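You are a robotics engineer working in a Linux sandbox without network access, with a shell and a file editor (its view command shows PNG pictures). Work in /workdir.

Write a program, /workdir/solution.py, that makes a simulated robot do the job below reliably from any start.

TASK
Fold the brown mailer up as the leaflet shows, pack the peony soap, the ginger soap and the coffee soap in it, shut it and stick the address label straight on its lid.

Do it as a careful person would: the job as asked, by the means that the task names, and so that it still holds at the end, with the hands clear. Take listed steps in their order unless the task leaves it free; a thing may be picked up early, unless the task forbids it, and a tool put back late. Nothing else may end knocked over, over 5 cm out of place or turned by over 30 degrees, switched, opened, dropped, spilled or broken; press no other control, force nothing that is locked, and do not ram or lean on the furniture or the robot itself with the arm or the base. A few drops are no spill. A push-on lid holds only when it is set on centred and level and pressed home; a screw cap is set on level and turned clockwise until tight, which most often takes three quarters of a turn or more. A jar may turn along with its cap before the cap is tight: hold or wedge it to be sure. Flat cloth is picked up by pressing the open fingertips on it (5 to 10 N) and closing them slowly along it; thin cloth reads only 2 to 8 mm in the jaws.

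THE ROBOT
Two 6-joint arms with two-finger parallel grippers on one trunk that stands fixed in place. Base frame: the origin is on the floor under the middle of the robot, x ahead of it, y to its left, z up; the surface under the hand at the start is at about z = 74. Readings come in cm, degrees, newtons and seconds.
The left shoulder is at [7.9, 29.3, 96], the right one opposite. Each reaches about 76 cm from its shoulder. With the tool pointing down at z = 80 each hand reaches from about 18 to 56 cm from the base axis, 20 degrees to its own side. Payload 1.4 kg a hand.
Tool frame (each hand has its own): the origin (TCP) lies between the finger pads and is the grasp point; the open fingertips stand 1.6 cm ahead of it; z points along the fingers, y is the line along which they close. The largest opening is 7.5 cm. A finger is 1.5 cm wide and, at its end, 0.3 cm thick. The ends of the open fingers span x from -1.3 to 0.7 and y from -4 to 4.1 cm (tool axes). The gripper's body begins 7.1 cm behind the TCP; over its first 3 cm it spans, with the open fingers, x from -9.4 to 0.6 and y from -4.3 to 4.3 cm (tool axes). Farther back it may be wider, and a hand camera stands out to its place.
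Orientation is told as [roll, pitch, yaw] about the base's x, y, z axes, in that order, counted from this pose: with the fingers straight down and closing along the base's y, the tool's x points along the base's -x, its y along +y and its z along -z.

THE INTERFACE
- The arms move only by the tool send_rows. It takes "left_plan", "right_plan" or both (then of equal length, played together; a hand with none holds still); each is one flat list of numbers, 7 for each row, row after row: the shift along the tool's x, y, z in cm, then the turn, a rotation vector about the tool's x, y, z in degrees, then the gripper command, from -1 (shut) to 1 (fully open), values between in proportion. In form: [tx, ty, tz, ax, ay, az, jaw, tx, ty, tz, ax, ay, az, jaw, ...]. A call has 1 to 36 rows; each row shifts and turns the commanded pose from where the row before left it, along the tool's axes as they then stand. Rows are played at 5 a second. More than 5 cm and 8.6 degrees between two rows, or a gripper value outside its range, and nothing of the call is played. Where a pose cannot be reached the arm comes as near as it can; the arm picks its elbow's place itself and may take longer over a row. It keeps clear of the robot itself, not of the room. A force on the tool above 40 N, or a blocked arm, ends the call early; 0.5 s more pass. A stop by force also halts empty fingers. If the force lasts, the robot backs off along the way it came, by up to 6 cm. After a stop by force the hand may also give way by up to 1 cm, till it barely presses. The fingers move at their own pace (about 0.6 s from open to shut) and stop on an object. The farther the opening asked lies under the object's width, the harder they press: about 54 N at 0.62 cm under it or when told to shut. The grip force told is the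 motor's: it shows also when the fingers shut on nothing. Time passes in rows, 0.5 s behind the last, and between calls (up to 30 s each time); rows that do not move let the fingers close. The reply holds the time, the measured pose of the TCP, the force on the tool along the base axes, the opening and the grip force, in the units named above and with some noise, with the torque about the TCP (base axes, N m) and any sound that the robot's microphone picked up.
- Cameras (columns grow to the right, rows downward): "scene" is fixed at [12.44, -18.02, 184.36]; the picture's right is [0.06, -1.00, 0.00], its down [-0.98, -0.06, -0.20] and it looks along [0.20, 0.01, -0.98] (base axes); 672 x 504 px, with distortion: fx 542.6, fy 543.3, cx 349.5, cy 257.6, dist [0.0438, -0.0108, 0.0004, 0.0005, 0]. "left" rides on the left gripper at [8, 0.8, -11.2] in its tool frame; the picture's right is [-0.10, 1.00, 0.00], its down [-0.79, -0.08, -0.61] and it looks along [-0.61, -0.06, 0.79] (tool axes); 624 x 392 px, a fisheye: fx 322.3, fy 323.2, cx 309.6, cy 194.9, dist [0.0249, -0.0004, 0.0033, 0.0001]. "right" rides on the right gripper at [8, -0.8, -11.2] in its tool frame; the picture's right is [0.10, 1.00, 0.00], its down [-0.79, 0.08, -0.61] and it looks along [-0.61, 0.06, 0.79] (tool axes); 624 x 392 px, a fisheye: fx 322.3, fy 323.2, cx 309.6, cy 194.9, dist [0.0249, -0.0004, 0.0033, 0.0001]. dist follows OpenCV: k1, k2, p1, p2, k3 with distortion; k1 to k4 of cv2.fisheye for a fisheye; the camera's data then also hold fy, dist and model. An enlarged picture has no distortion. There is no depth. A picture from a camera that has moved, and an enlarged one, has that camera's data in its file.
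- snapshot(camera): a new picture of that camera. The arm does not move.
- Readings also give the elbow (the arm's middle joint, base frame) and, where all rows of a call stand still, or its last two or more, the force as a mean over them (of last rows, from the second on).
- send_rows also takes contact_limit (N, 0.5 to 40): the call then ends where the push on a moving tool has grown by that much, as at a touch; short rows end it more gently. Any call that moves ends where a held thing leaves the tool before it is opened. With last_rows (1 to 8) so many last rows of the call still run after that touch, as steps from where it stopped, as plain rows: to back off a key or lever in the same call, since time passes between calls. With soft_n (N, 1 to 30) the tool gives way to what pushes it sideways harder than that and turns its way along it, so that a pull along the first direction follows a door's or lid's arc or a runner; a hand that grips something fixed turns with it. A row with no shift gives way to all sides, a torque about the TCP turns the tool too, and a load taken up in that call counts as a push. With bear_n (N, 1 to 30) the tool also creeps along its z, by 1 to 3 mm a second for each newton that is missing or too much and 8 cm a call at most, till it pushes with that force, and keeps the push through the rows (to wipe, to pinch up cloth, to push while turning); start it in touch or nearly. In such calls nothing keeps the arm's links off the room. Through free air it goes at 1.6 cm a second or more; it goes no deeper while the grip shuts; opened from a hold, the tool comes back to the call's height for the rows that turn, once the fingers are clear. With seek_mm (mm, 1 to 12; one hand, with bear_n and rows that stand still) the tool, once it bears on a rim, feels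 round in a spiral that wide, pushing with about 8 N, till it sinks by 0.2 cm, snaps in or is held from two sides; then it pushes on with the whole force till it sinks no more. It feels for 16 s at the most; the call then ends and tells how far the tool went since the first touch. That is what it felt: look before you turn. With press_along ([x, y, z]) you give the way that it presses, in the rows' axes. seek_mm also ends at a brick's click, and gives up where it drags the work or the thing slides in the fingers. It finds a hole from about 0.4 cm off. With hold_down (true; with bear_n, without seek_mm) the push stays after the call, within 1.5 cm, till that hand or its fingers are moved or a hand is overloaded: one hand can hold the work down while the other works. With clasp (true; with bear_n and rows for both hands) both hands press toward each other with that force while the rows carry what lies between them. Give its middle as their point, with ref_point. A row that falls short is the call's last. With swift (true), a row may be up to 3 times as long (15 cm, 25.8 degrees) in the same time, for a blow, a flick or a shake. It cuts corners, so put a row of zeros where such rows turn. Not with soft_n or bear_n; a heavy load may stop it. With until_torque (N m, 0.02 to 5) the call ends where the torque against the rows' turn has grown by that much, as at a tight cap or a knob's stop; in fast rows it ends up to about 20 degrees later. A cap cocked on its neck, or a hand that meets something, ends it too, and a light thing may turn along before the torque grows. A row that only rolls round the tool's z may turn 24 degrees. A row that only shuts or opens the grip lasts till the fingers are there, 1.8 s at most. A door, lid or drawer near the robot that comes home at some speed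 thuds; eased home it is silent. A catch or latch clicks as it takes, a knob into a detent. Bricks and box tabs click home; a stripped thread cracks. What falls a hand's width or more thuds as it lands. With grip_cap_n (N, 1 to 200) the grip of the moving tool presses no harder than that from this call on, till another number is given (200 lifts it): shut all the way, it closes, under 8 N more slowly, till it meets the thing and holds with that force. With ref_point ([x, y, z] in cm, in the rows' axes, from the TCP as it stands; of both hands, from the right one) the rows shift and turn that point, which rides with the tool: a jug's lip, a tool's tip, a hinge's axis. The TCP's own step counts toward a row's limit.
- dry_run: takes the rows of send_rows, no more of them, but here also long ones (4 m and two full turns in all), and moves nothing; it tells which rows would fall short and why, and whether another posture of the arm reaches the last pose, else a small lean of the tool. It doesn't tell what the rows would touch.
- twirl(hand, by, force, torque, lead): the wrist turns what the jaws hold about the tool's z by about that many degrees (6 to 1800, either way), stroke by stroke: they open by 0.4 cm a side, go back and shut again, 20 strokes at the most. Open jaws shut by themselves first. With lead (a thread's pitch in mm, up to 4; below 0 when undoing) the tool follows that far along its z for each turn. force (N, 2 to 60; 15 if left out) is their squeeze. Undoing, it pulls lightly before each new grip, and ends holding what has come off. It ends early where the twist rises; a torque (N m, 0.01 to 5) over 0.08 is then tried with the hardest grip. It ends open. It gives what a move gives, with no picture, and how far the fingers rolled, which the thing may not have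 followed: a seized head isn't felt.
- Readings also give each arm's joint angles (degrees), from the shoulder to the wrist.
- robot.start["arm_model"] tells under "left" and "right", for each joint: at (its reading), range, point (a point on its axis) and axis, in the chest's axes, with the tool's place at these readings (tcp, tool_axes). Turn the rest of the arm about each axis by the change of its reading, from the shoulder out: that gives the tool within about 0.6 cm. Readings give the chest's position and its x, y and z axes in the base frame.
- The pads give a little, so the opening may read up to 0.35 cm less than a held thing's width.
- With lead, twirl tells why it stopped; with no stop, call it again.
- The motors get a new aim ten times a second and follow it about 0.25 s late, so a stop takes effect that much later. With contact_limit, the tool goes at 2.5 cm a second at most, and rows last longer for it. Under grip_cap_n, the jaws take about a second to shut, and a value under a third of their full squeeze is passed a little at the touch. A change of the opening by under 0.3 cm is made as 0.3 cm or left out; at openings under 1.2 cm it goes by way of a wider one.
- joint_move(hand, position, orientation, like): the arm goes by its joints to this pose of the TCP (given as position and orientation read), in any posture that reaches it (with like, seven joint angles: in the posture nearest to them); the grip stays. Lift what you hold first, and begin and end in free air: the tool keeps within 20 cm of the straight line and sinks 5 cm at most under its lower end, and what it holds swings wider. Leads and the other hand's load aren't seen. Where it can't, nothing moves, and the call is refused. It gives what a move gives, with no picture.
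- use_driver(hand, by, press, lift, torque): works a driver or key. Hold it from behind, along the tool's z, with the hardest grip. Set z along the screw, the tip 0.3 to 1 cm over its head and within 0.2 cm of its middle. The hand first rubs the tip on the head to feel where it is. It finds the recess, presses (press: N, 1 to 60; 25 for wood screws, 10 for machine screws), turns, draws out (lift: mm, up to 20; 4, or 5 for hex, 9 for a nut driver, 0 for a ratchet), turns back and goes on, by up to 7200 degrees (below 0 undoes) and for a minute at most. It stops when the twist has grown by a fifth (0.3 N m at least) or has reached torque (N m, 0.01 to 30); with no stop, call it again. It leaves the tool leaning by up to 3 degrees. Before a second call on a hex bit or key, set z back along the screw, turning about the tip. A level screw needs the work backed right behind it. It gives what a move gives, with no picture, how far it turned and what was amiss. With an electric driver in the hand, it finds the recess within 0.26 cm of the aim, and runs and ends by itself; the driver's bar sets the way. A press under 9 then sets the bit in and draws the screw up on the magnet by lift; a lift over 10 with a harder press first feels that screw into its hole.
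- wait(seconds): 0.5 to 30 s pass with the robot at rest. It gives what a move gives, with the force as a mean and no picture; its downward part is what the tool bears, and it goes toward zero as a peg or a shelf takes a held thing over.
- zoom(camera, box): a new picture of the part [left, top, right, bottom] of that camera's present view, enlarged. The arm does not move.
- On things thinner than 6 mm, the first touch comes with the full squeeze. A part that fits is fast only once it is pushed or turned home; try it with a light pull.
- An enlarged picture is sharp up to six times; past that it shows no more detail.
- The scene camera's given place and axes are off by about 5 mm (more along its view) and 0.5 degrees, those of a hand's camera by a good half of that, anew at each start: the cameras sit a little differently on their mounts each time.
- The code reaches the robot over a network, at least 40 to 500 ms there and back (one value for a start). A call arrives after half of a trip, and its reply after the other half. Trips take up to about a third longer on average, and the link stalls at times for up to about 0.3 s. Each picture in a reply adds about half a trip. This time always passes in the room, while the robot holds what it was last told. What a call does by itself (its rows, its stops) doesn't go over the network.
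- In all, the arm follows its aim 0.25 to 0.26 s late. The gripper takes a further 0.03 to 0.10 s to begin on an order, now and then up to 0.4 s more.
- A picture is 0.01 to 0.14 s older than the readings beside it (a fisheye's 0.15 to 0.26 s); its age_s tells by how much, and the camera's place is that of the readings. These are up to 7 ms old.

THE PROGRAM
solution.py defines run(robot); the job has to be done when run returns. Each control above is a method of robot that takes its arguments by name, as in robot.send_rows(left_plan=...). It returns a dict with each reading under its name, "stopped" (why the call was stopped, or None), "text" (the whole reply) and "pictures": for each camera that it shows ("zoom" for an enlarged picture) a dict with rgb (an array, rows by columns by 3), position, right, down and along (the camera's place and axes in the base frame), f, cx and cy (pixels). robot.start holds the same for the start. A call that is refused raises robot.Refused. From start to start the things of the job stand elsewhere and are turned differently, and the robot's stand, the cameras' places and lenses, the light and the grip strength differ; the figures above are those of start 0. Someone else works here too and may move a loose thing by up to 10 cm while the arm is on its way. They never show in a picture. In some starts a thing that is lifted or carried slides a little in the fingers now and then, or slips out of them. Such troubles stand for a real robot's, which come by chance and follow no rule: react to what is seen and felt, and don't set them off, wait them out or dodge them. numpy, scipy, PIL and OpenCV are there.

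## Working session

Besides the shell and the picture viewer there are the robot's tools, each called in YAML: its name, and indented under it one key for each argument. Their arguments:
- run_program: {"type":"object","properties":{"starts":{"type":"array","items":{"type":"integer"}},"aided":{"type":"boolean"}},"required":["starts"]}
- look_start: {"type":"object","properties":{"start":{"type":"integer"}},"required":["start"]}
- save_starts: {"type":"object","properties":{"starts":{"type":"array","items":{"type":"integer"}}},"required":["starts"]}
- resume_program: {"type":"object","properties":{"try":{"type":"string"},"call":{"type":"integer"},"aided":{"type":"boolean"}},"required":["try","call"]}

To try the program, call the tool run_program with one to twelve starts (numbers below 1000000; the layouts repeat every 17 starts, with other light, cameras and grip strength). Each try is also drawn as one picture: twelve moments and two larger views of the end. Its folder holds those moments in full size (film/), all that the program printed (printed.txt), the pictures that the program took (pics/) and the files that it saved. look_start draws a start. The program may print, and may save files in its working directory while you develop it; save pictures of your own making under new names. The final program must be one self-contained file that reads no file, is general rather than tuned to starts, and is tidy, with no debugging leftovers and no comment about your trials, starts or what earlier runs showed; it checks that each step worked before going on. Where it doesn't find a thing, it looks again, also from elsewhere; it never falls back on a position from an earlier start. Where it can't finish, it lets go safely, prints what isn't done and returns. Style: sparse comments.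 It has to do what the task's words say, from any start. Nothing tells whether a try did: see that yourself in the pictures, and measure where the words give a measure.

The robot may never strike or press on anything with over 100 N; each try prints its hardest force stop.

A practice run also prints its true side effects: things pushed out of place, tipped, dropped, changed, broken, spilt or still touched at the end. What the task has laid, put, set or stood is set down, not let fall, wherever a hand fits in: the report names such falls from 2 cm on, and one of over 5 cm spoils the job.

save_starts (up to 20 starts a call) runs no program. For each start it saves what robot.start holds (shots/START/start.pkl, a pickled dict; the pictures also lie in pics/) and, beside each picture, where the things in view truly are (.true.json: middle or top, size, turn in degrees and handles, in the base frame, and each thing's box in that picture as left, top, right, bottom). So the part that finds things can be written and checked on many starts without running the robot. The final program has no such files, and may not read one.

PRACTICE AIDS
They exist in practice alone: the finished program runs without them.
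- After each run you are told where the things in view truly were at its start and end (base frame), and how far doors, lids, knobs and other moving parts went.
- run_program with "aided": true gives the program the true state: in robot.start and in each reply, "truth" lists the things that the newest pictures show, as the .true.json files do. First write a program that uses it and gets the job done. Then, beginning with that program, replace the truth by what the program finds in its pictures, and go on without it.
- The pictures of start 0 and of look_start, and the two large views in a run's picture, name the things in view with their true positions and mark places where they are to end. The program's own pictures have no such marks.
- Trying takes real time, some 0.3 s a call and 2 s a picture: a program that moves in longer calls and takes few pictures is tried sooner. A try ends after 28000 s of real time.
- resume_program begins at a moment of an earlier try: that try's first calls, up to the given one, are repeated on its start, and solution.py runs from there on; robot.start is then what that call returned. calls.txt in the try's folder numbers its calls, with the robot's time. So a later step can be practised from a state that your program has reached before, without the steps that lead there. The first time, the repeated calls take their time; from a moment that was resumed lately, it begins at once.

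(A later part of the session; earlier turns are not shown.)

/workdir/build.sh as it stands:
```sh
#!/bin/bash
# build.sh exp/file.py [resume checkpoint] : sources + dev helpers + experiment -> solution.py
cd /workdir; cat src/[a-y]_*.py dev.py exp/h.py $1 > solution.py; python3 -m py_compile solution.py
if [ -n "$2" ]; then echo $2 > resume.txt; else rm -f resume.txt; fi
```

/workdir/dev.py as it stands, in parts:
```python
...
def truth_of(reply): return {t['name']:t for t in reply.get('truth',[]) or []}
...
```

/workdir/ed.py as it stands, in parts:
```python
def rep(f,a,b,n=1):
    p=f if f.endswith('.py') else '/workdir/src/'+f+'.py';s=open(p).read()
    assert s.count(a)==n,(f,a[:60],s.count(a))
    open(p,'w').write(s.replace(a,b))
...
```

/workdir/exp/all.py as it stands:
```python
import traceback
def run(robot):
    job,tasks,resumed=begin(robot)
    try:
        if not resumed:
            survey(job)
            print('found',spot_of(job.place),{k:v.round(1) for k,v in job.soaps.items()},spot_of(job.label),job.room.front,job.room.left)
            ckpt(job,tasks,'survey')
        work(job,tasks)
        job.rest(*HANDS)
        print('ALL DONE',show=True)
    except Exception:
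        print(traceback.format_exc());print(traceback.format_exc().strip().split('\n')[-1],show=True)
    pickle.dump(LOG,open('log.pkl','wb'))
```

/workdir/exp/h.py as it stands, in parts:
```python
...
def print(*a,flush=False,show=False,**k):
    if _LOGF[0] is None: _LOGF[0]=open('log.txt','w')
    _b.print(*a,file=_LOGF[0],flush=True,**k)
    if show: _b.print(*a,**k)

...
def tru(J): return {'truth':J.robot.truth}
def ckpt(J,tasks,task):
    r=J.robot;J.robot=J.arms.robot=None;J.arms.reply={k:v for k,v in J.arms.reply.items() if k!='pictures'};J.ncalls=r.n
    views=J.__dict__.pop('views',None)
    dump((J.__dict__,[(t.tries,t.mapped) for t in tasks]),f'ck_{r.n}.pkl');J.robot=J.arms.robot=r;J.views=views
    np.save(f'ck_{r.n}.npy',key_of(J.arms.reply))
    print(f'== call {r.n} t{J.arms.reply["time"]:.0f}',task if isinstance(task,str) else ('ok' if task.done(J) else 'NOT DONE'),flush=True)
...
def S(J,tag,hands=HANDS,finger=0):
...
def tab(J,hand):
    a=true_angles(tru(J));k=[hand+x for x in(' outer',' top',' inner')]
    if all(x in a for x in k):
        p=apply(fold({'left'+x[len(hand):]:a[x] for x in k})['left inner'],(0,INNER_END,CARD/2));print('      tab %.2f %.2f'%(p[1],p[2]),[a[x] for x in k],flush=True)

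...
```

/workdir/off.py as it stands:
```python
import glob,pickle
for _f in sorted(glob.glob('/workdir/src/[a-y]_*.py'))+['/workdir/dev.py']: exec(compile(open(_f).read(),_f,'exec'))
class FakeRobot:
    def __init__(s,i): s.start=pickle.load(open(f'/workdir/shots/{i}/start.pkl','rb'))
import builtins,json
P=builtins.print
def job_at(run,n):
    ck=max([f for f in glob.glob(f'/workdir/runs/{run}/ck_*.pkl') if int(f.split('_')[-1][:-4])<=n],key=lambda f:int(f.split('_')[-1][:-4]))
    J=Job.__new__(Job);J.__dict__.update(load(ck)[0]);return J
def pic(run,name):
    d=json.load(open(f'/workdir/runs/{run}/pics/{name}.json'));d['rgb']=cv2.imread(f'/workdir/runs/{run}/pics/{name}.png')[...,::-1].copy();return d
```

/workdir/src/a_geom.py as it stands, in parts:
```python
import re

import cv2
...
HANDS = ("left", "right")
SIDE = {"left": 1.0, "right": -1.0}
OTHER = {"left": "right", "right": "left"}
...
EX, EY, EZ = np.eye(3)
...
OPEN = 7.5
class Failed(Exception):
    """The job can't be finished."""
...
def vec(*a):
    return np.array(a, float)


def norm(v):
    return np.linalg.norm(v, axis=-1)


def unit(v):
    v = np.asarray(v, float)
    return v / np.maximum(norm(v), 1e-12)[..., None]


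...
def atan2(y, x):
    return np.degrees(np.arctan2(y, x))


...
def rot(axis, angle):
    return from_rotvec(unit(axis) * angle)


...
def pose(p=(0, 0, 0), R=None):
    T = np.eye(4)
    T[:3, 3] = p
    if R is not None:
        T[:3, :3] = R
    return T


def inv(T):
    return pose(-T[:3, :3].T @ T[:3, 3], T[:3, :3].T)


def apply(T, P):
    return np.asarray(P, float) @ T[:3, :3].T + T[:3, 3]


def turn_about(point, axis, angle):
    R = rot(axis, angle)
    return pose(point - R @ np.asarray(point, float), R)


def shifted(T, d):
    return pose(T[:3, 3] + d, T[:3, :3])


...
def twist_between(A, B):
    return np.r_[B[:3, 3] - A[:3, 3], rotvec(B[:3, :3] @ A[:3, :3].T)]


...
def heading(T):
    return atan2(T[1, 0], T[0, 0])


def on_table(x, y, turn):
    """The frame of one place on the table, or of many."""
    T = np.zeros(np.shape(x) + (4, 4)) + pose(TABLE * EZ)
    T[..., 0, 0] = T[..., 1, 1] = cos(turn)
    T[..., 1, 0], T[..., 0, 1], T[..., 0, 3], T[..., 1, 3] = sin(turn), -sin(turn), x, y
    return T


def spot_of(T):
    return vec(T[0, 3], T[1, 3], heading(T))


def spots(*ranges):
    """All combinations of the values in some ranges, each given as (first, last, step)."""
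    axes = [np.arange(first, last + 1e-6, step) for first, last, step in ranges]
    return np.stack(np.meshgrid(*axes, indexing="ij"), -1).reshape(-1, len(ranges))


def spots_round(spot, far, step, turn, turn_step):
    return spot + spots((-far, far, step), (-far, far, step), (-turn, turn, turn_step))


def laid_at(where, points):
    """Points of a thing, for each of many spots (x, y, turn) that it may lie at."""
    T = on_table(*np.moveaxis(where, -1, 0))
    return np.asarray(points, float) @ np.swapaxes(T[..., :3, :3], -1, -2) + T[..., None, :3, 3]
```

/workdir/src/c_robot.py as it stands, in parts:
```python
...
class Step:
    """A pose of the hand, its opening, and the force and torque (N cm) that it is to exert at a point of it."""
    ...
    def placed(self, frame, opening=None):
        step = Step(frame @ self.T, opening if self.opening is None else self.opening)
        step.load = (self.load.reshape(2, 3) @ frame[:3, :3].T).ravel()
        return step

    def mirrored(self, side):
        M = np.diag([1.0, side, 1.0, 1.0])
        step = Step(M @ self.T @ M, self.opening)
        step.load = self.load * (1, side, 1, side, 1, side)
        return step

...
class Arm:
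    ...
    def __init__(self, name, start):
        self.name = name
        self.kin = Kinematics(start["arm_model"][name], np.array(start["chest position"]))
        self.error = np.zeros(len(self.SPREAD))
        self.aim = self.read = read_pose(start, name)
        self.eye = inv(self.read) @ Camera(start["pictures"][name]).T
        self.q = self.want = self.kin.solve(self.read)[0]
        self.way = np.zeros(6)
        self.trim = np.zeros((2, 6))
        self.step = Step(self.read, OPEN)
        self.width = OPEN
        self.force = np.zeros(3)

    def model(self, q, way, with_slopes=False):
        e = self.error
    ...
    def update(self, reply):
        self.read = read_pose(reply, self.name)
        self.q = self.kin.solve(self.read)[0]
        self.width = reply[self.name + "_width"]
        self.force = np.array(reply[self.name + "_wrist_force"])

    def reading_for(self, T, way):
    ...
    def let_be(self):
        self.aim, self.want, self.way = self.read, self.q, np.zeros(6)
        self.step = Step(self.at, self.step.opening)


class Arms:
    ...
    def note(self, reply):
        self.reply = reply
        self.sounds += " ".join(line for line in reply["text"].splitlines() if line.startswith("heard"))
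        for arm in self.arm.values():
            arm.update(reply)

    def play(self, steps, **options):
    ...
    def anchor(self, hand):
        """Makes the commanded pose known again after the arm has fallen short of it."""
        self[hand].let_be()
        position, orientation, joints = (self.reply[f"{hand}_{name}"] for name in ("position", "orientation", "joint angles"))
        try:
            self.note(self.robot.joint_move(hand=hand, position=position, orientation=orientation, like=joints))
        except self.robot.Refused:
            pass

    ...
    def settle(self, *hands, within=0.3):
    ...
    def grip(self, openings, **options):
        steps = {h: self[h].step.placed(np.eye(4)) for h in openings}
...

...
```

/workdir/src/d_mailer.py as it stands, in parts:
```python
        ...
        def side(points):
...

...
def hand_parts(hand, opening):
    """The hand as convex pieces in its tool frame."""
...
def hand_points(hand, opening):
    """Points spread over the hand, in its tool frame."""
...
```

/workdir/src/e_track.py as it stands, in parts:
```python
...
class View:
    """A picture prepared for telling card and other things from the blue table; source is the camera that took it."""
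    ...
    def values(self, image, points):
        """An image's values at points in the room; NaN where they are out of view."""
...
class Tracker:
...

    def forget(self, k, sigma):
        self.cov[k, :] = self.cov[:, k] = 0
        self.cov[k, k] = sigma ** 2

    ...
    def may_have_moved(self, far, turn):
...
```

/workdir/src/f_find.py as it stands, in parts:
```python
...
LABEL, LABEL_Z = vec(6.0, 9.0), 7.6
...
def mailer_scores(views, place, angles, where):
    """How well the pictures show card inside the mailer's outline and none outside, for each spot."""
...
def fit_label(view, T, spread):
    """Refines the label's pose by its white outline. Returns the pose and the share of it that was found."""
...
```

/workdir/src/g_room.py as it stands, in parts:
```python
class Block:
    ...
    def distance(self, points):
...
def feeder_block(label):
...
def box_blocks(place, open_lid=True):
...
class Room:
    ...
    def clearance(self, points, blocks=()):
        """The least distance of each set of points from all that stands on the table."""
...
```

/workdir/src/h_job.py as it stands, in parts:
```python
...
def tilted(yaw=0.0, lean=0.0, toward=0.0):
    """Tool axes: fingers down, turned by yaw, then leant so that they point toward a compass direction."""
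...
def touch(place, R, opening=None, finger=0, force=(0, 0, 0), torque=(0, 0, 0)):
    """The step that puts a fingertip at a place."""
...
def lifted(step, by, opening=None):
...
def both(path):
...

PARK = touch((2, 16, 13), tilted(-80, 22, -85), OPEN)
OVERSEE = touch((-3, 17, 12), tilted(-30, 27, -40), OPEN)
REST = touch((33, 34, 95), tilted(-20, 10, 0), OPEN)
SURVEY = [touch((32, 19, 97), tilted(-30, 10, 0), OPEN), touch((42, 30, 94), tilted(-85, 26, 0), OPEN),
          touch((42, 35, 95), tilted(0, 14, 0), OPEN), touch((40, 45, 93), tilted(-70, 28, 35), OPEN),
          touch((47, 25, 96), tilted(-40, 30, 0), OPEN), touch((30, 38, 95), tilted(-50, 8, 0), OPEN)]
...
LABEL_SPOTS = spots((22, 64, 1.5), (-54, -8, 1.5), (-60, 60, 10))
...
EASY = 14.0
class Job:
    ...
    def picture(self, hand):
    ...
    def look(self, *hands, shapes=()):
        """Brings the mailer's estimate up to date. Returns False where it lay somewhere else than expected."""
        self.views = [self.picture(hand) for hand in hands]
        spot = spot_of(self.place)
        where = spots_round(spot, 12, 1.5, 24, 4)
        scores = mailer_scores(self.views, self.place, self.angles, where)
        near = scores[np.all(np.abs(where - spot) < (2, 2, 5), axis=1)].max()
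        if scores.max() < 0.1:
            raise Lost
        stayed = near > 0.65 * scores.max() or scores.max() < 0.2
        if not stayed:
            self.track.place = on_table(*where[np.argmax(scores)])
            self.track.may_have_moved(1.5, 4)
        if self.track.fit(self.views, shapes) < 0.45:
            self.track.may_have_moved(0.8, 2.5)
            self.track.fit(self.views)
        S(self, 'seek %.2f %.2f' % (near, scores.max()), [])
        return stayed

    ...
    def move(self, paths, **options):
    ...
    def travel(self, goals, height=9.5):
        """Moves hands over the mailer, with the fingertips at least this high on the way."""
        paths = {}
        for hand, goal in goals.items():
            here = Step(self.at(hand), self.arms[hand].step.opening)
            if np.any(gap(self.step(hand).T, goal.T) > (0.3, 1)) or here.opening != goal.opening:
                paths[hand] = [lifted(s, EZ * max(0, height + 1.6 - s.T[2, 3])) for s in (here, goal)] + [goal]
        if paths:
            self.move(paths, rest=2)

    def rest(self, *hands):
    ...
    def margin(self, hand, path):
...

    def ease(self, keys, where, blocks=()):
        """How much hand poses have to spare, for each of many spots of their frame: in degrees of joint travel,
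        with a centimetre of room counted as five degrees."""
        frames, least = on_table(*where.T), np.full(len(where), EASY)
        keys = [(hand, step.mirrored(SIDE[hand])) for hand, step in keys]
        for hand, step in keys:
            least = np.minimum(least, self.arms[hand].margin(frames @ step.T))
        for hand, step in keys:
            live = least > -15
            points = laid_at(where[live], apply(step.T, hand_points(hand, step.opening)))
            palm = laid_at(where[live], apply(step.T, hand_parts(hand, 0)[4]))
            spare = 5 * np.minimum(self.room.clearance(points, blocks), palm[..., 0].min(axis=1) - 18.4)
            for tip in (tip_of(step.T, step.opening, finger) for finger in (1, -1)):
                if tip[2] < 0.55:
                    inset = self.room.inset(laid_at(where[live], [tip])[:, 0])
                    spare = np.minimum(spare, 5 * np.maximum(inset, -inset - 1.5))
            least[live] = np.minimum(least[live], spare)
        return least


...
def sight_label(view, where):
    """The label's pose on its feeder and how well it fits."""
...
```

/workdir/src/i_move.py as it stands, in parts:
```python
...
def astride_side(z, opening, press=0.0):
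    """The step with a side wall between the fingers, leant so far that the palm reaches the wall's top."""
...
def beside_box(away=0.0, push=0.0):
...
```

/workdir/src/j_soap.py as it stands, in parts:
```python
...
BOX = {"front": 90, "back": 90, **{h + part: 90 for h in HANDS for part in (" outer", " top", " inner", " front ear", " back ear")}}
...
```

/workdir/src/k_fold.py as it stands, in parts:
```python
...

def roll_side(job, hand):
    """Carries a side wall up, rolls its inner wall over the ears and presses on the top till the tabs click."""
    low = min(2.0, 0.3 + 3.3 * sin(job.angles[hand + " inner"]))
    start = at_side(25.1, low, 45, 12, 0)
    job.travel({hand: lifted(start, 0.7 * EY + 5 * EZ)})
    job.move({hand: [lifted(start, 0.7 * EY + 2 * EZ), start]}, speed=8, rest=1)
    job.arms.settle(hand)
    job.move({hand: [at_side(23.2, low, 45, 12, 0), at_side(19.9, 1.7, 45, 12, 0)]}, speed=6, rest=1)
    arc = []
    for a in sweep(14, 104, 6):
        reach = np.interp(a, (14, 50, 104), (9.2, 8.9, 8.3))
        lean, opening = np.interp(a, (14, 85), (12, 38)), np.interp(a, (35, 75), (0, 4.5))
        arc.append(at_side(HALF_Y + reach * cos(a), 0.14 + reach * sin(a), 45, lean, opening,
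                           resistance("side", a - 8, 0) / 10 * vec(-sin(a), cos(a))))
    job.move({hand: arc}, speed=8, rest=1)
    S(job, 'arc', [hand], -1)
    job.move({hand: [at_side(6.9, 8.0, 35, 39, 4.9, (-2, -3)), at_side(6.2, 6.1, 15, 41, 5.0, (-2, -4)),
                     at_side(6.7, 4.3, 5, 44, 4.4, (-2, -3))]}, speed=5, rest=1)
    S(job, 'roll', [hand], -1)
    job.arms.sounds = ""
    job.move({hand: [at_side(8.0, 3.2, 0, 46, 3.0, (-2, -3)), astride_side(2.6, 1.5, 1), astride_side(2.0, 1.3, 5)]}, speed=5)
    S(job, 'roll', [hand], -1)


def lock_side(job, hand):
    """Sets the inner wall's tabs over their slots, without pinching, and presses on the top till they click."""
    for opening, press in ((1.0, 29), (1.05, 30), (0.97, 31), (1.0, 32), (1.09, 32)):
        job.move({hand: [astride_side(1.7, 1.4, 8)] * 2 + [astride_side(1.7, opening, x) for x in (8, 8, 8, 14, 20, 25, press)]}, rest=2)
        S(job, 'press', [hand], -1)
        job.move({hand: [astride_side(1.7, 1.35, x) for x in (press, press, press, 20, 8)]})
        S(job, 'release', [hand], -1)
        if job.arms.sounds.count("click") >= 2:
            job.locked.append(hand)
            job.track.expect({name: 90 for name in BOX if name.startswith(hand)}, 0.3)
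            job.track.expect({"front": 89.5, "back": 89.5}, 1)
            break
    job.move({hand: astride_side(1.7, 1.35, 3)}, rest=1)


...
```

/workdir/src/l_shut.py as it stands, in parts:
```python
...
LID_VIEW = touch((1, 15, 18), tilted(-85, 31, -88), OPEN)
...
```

View /tmp/m.png

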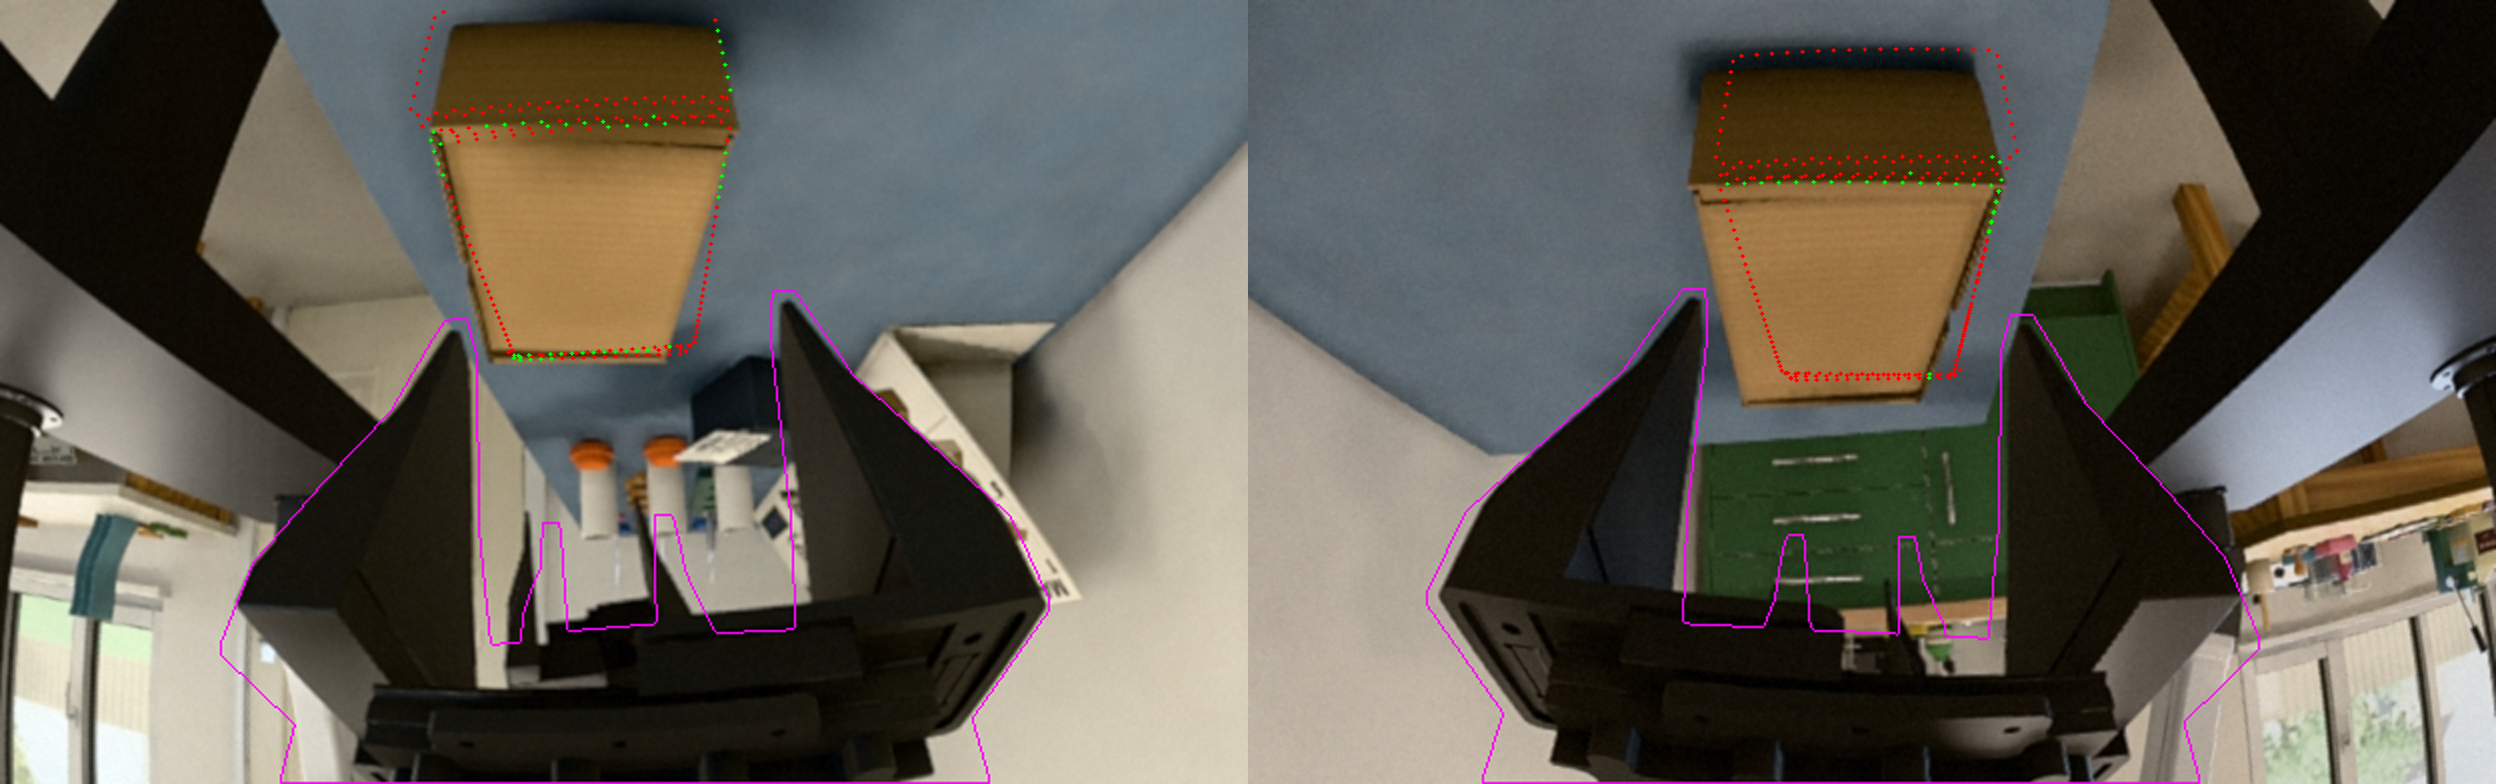

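```bash
cd /workdir && cp -r src src_1330 && cat ed.py && python3 - <<'E'
from ed import *
# tracker: keep / restore
rep('e_track','''    def forget(self, k, sigma):''','''    def kept(self):
        return copy.deepcopy((self.place, self.angles, self.cov, self.scene_error, self.seen_from, [self.arms[h].error for h in HANDS]))

    def restore(self, kept):
        self.place, self.angles, self.cov, self.scene_error, self.seen_from, errors = copy.deepcopy(kept)
        for hand, error in zip(HANDS, errors):
            self.arms[hand].error = error

    def forget(self, k, sigma):''')
rep('a_geom','import re\n','import copy\nimport re\n')
rep('h_job','''        if not stayed:
            self.track.place = on_table(*where[np.argmax(scores)])
            self.track.may_have_moved(1.5, 4)
        if self.track.fit(self.views, shapes) < 0.45:
            self.track.may_have_moved(0.8, 2.5)
            self.track.fit(self.views)
''','''        where = spots_round(where[np.argmax(scores)], 1.5, 0.5, 4, 1)
        outlined = on_table(*where[np.argmax(mailer_scores(self.views, self.place, self.angles, where))])
        before = self.track.kept()
        share = self.track.fit(self.views, shapes) if stayed else -1
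        if share < 0.5:
            first = self.track.kept()
            self.track.restore(before)
            self.track.place = outlined
            self.track.may_have_moved(1, 3)
            if self.track.fit(self.views, shapes) < share:
                self.track.restore(first)
''')
# anchoring
rep('c_robot','''        self.force = np.zeros(3)

    def model''','''        self.adrift = False

    def model''')
rep('c_robot','''        self.force = np.array(reply[self.name + "_wrist_force"])
''','')
rep('c_robot','''                for arm in self.arm.values():
                    arm.let_be()
''','''                for hand, arm in self.arm.items():
                    load = norm(arm.step.load[:3])
                    arm.let_be()
                    arm.adrift |= load > 2
                    if load > 18 or hand in rows and "left the tool" not in reply["text"]:
                        self.anchor(hand)
''')
rep('c_robot','''        """Makes the commanded pose known again after the arm has fallen short of it."""''','''        """Makes the commanded pose known again after the arm has fallen short of it or sprung back from a stop."""''')
rep('c_robot','''orientation=orientation, like=joints))
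''','''orientation=orientation, like=joints))
            self[hand].adrift = False
''')
rep('h_job','''        for hand, goal in goals.items():
            here = Step(''','''        for hand, goal in goals.items():
            if self.arms[hand].adrift:
                self.arms.anchor(hand)
            here = Step(''')
# reach split out of ease
rep('h_job','''    def ease(self, keys, where, blocks=()):''','''    def reach(self, hand, steps):
        """How much steps in the base frame have to spare, as in ease, with nothing but the robot itself in the way."""
        return min(min(self.arms[hand].margin(step.T), 5 * off_trunk(hand, step, np.zeros((1, 3)))[0]) for step in steps)

    def ease(self, keys, where, blocks=()):''')
rep('h_job','''            palm = laid_at(where[live], apply(step.T, hand_parts(hand, 0)[4]))
            spare = 5 * np.minimum(self.room.clearance(points, blocks), palm[..., 0].min(axis=1) - 18.4)
''','''            spare = 5 * np.minimum(self.room.clearance(points, blocks), off_trunk(hand, step, where[live]))
''')
rep('h_job','''PARK = touch(''','''def off_trunk(hand, step, where):
    """How far a hand stays ahead of the robot's trunk, for each of many spots of the step's frame."""
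    parts = hand_parts(hand, 0)
    whole, palm = (laid_at(where, apply(step.T, points))[..., 0].min(axis=1) for points in (np.vstack(parts), parts[4]))
    return np.minimum(whole - 14, palm - 18.4)


PARK = touch(''')
# lock
rep('k_fold','''def lock_side(job, hand):''','''def feel_side(job, hand):
    """Pinches a side wall and sets the estimate of the box by the hand, which has yielded to it."""
    job.move({hand: [astride_side(1.7, 0, 5)] * 4})
    S(job, 'felt', [hand], -1)
    grasp = lifted(astride_side(1.7, 0), 0.15 * EY).mirrored(SIDE[hand]).T
    job.track.place = on_table(*spot_of(job.arms[hand].at @ inv(grasp)))


def lock_side(job, hand):''')
rep('k_fold','''        roll_side(job, hand)
        lock_side''','''        roll_side(job, hand)
        feel_side(job, hand)
        lock_side''')
rep('k_fold','''        S(job, 'press', [hand], -1)
''','''        S(job, 'press', [hand], -1)
        tab(job, hand)
''')
rep('k_fold','''        S(job, 'release', [hand], -1)
''','''        S(job, 'release', [hand], -1)
        tab(job, hand)
''')
E
cat > src/m_label.py <<'E'


ON_LID = pose((0, -1, 6.9))
PINCH = vec(-1.9, 2.3, 0)
SHUT = {**BOX, "lid": 90, "tuck": 90, "left wing": 90, "right wing": 90}
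LABEL_GRASPS = [("left", yaw) for yaw in range(2, 43, 5)] + [("right", yaw) for yaw in (32, 38, 45)]


def on_label(grasp, back=0.0, opening=0.0, up=0.0, aside=0.0):
    """The step that has a near corner of the label between the fingers, in the label's frame."""
    hand, yaw = grasp
    R = rot(EZ, yaw) @ tilted(0, 66, -90)
    return touch(PINCH + (0.3 * aside, aside, up) - back * unit(R[:, 2] * (1, 1, 0)), R, opening).mirrored(SIDE[hand])


def off_label(grasp):
    return on_label(grasp, 11, 3.8, 10, 10)


def on_stuck_label(hand, x, y, opening, force=0.0):
    """The step that presses on the label; y counts toward the hand's own side."""
    return touch((x, y, 0), tilted(-90, 20, -90), opening, force=-force * EZ).mirrored(SIDE[hand])


def label_grasp(job):
    """The grasp that reaches the feeder best; the left hand is preferred, as its side of the feeder is free."""
    def merit(grasp):
        steps = [off_label(grasp), on_label(grasp, 6, 3.8, 4), on_label(grasp), on_label(grasp, 1, 0, 9)]
        reach = job.reach(grasp[0], [step.placed(job.label) for step in steps])
        return min(reach, EASY if grasp[0] == "left" else 1) - 0.03 * abs(grasp[1] - 32)

    return max(LABEL_GRASPS, key=merit)


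def search_label(job):
    """Looks for the label on its feeder, from one place after another."""
    job.rest("left")
    for step in SURVEY:
        job.arms.move({"right": step.mirrored(-1)}, rest=3)
        label, fit = sight_label(job.picture("right"), LABEL_SPOTS)
        if fit > 0.33:
            job.label, job.room.feeder = label, feeder_block(label)
            return
    raise Failed("the label is neither on its feeder nor on the lid")


def light_on(view, label):
    return np.nanmedian(view.values(view.light, apply(label, spots((-2.2, 0.8, 1), (-3.5, 3.5, 1), (0, 0, 1)))))


def take_label(job, grasp):
    """Peels the label off its feeder. Returns False where it is to be tried anew."""
    hand = grasp[0]
    job.arms.move({OTHER[hand]: touch((34, -52, 100), tilted(20, 30, 0), OPEN) if hand == "left" else REST})
    job.arms.move({hand: [off_label(grasp), on_label(grasp, 6, 3.8, 4)]}, job.label, rest=3)
    for back, up, spread in ((3.5, 1.4, vec(2, 2, 0.5, 1.5, 1.5, 8)), (3, -0.2, vec(1, 1, 0.5, 1.5, 1.5, 3))):
        view = job.picture(hand)
        T, share = fit_label(view, job.label, spread)
        S(job, f'label {grasp} {twist_between(job.label, T)} {share:.2f}', [])
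        if share < 0.6:
            job.arms.move({hand: off_label(grasp)}, job.label)
            search_label(job)
            return False
        job.label = T
        job.arms.move({hand: on_label(grasp, back, 3.8, up)}, job.label, speed=7, rest=2)
        job.arms.settle(hand)
    job.arms.move({hand: on_label(grasp, 0, 3.8, -0.2)}, job.label, speed=6, rest=1)
    job.arms.grip({hand: 0})
    S(job, 'pinched', [hand])
    job.arms.move({hand: [on_label(grasp, back, 0, up) for back, up in ((0, 1), (0.3, 2.5), (1, 5))]}, job.label, speed=4)
    job.arms.move({hand: on_label(grasp, 1, 0, 9)}, job.label, speed=8, rest=2)
    darker = light_on(view, job.label) - light_on(job.picture(hand), job.label)
    S(job, f'darker {darker:.2f}', [])
    return not darker < 0.5


def view_lid(job, hand):
    job.arms.move({hand: lifted(on_stuck_label(hand, 1, 9, OPEN), 9 * EZ)}, job.place @ ON_LID, rest=2)
    job.track.may_have_moved(0.3, 1)
    job.look(hand)
    return job.views[0]


def turn_in_fingers(job, grasp, view):
    """How far the drooping label has turned in the fingers."""
    hand, yaw = grasp
    flat = job.arms[hand].at @ inv(on_label(grasp).T)
    guesses = [Step(turn_about(PINCH, rot(EZ, yaw) @ EX, 31) @ turn_about(PINCH, EZ, turn)) for turn in (0, -14, 14, -28, 28)]
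    fits = [fit_label(view, flat @ guess.mirrored(SIDE[hand]).T, vec(1, 1, 1, 5, 5, 8)) for guess in guesses]
    label, share = max(fits, key=lambda fit: fit[1])
    R = (inv(flat) @ label)[:3, :3]
    turn = atan2(R[1, 0] - R[0, 1], R[0, 0] + R[1, 1])
    S(job, f'in fingers {turn:.1f} {share:.2f} {truth_of(tru(job)).get("address label")}', [])
    return turn if share > 0.55 and abs(turn) > 3 else 0.0


def stick_label(job, grasp):
    """Lays the label on the lid, far end first, and holds it down while the finger under it comes out."""
    hand, other = grasp[0], OTHER[grasp[0]]
    job.arms.move({hand: on_label(grasp, -1, 0, 9)}, job.place @ ON_LID, speed=15)
    turn = turn_in_fingers(job, grasp, view_lid(job, other))
    ckpt(job, [], 'held')
    lid = job.place @ ON_LID
    frame = lid @ turn_about(np.zeros(3), EZ, -turn)
    arc = [on_label(grasp, -0.8 * (8.3 - np.sqrt(8.3 ** 2 - min(up, 4.3) ** 2)), 0, up) for up in (5.5, 4, 2.5, 1.5, 0.7)]
    job.arms.move({hand: arc[0]}, frame, speed=8, rest=1)
    job.arms.settle(hand)
    job.arms.move({hand: arc}, frame, speed=3, rest=2)
    press = on_stuck_label(other, 0.3, 2.5, 3.2, 6)
    job.arms.move({other: [lifted(press, 3 * EZ), lifted(press, 0.7 * EZ)]}, lid, speed=8, rest=1)
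    job.arms.move({other: [lifted(press, 0), press]}, lid, rest=2)
    job.arms.move({hand: [on_label(grasp, back, 1.4, 1.3) for back in (0, 0, 0, 4)]}, frame, speed=3, rest=1)
    job.arms.move({hand: [on_label(grasp, 7, 1.4, 6), on_label(grasp, 10, OPEN, 12, 8)]}, frame, speed=14)
    dabs = [lifted(press, EZ)]
    for y in (3.4, 0.8, -1.4, -3.4):
        dab = on_stuck_label(other, 0, y, 3.8, 6)
        dabs += [lifted(dab, 1.3 * EZ), lifted(dab, 0), dab, dab, lifted(dab, 0), lifted(dab, 1.3 * EZ)]
    job.arms.move({other: dabs + [lifted(dabs[-1], 4 * EZ)]}, lid, speed=6)


class Label(Task):
    shape, trouble = SHUT, "the label is not on the lid"

    def keys(self, grasp):
        hand, other = grasp[0], OTHER[grasp[0]]
        keys = [(hand, on_label(grasp, 0, 0, up)) for up in (1.5, 9)] + [(other, on_stuck_label(other, 0, y, 3.8)) for y in (-3.4, 3.4)]
        return [(h, step.placed(ON_LID).mirrored(SIDE[h])) for h, step in keys] + list(both(beside_box(2)).items())

    def way(self, job, spot):
        return label_grasp(job)

    def ease(self, job, where):
        grasp = label_grasp(job)
        self.ways = [grasp]
        steps = on_label(grasp, 0, 3), on_label(grasp, 3, 3, 1.4)
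        hand = np.vstack([apply(job.label @ step.T, hand_points(grasp[0], 3)) for step in steps])
        seen_from_box = np.array([apply(inv(T), hand) for T in on_table(*where.T)])
        return np.minimum(super().ease(job, where), 8 * box_blocks(np.eye(4))[0].distance(seen_from_box).min(axis=1) + 2)

    def done(self, job):
        return job.labelled

    def attempt(self, job, grasp):
        job.travel(both(LID_VIEW))
        if take_label(job, grasp):
            stick_label(job, grasp)
            label, share = fit_label(view_lid(job, OTHER[grasp[0]]), job.place @ ON_LID, vec(2, 2, 0.1, 0.5, 0.5, 8))
            S(job, f'stuck {spot_of(inv(job.place) @ label)} {share:.2f}', [])
            job.labelled = share > 0.4
            if job.labelled and abs(heading(inv(job.place) @ label)) > 5:
                print("The label is not straight.")
E
cat > /tmp/a.py <<'E'
exec(open('/workdir/off.py').read())
J=job_at('087_start1',388)
L=[(28.6,-42.6,-104),(48.2,-31.2,-115),(38.8,-21.5,-90),(38.8,-25.7,-98),(54.9,-25.2,-90),(30.2,-21.9,-96),(44,-31.9,-94),(32.9,-31.5,-106),(44.3,-26.5,-109),(43.1,-24.7,-127),(38.6,-40,-86),(36.9,-25.9,-107),(38.3,-39.4,-68),(50.8,-28,-70),(43.8,-19.2,-123),(36,-26.1,-95),(43.5,-31.3,-95),(50,-40,-90),(46,-42,-110),(55,-33,-80),(28,-20,-70),(28,-44,-70)]
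import time
for i,(x,y,a) in enumerate(L):
    J.label=shifted(on_table(x,y,a+90),LABEL_Z*EZ);t=time.time();g=label_grasp(J)
    steps = [off_label(g), on_label(g, 6, 3.8, 4), on_label(g), on_label(g, 1, 0, 9)]
    P(i,g,[round(J.reach(g[0],[s.placed(J.label)])) for s in steps],round(time.time()-t,2))
for r,a,b in (('087_start6','417','423'),('087_start4','423','430'),('087_start1','440','447'),('087_start0',None,None)):
    if a is None:
        fs=sorted(glob.glob(f'runs/{r}/pics/*_left.png'));P(fs[-4:]);a,b=fs[-3].split('/')[-1][:3],fs[-1].split('/')[-1][:3]
    n={'087_start6':377,'087_start4':385,'087_start1':405,'087_start0':465}[r]
    J=job_at(r,n);J.arms['left'].width=3.8
    v=View('left',pic(r,a+'_left'),J.arms);J.arms['left'].width=0;w=View('left',pic(r,b+'_left'),J.arms)
    P(r,light_on(v,J.label),light_on(w,J.label))
E
python3 /tmp/a.py
```

```text
def rep(f,a,b,n=1):
    p=f if f.endswith('.py') else '/workdir/src/'+f+'.py';s=open(p).read()
    assert s.count(a)==n,(f,a[:60],s.count(a))
    open(p,'w').write(s.replace(a,b))
def between(f,a,b,new):
    p=f if f.endswith('.py') else '/workdir/src/'+f+'.py';s=open(p).read()
    i=s.index(a);j=s.index(b,i) if b else len(s)
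    open(p,'w').write(s[:i]+new+s[j:])
0 ('left', 12) [41, 13, 6, 12] 0.08
1 ('left', 42) [47, 42, 24, 30] 0.08
2 ('left', 22) [25, 20, 31, 29] 0.08
3 ('left', 32) [30, 19, 31, 29] 0.08
4 ('left', 32) [44, 36, 35, 36] 0.08
5 ('left', 7) [30, 15, 15, 15] 0.08
6 ('left', 32) [39, 32, 32, 32] 0.08
7 ('left', 22) [44, 21, 24, 24] 0.08
8 ('left', 32) [40, 45, 43, 43] 0.08
9 ('left', 37) [29, 40, 44, 43] 0.07
10 ('left', 17) [22, 20, 20, 28] 0.07
11 ('left', 32) [45, 25, 33, 32] 0.07
12 ('left', 2) [-4, 11, 23, 21] 0.07
13 ('left', 32) [24, 21, 22, 22] 0.07
14 ('left', 32) [25, 34, 39, 38] 0.07
15 ('left', 22) [27, 15, 23, 22] 0.07
16 ('left', 32) [40, 33, 33, 33] 0.07
17 ('left', 42) [28, 24, -78, -46] 0.07
18 ('right', 38) [-4, 21, 25, 24] 0.07
19 ('left', 42) [25, 22, 7, 15] 0.08
20 ('right', 32) [-22, -14, -7, -8] 0.08
21 ('left', 2) [-50, -38, -26, -28] 0.08
087_start6 6.474866 4.6735144
087_start4 6.329223 4.4973335
087_start1 6.6129923 4.9108777
['runs/087_start0/pics/504_left.png', 'runs/087_start0/pics/508_left.png', 'runs/087_start0/pics/517_left.png', 'runs/087_start0/pics/518_left.png']
087_start0 6.3560886 6.238136
```

```bash
cd /workdir && python3 - <<'E'
from ed import *
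rep('m_label','return on_label(grasp, 11, 3.8, 10, 10)','return on_label(grasp, 5, 3.8, 10, 2)')
rep('m_label','''        job.travel(both(LID_VIEW))
''','')
rep('m_label','on_label(grasp, 10, OPEN, 12, 8)','on_label(grasp, 8, OPEN, 12, 8)')
E
python3 /tmp/a.py | head -22; ./build.sh exp/all.py
```

```text
0 ('left', 12) [19, 13, 6, 12] 0.07
1 ('left', 42) [43, 42, 24, 30] 0.08
2 ('left', 22) [25, 20, 31, 29] 0.07
3 ('left', 32) [25, 19, 31, 29] 0.07
4 ('left', 32) [37, 36, 35, 36] 0.08
5 ('left', 7) [19, 15, 15, 15] 0.08
6 ('left', 32) [33, 32, 32, 32] 0.08
7 ('left', 22) [27, 21, 24, 24] 0.07
8 ('left', 32) [46, 45, 43, 43] 0.08
9 ('left', 32) [34, 35, 40, 39] 0.08
10 ('left', 17) [24, 20, 20, 28] 0.07
11 ('left', 32) [32, 25, 33, 32] 0.07
12 ('left', 2) [12, 11, 23, 21] 0.08
13 ('left', 32) [22, 21, 22, 22] 0.07
14 ('left', 32) [34, 34, 39, 38] 0.07
15 ('left', 22) [20, 15, 23, 22] 0.07
16 ('left', 32) [34, 33, 33, 33] 0.07
17 ('right', 45) [21, 21, 22, 22] 0.07
18 ('right', 32) [21, 21, 23, 22] 0.07
19 ('left', 42) [22, 22, 7, 15] 0.07
20 ('right', 32) [-6, -14, -7, -8] 0.07
21 ('right', 45) [-36, -34, -21, -23] 0.07
```

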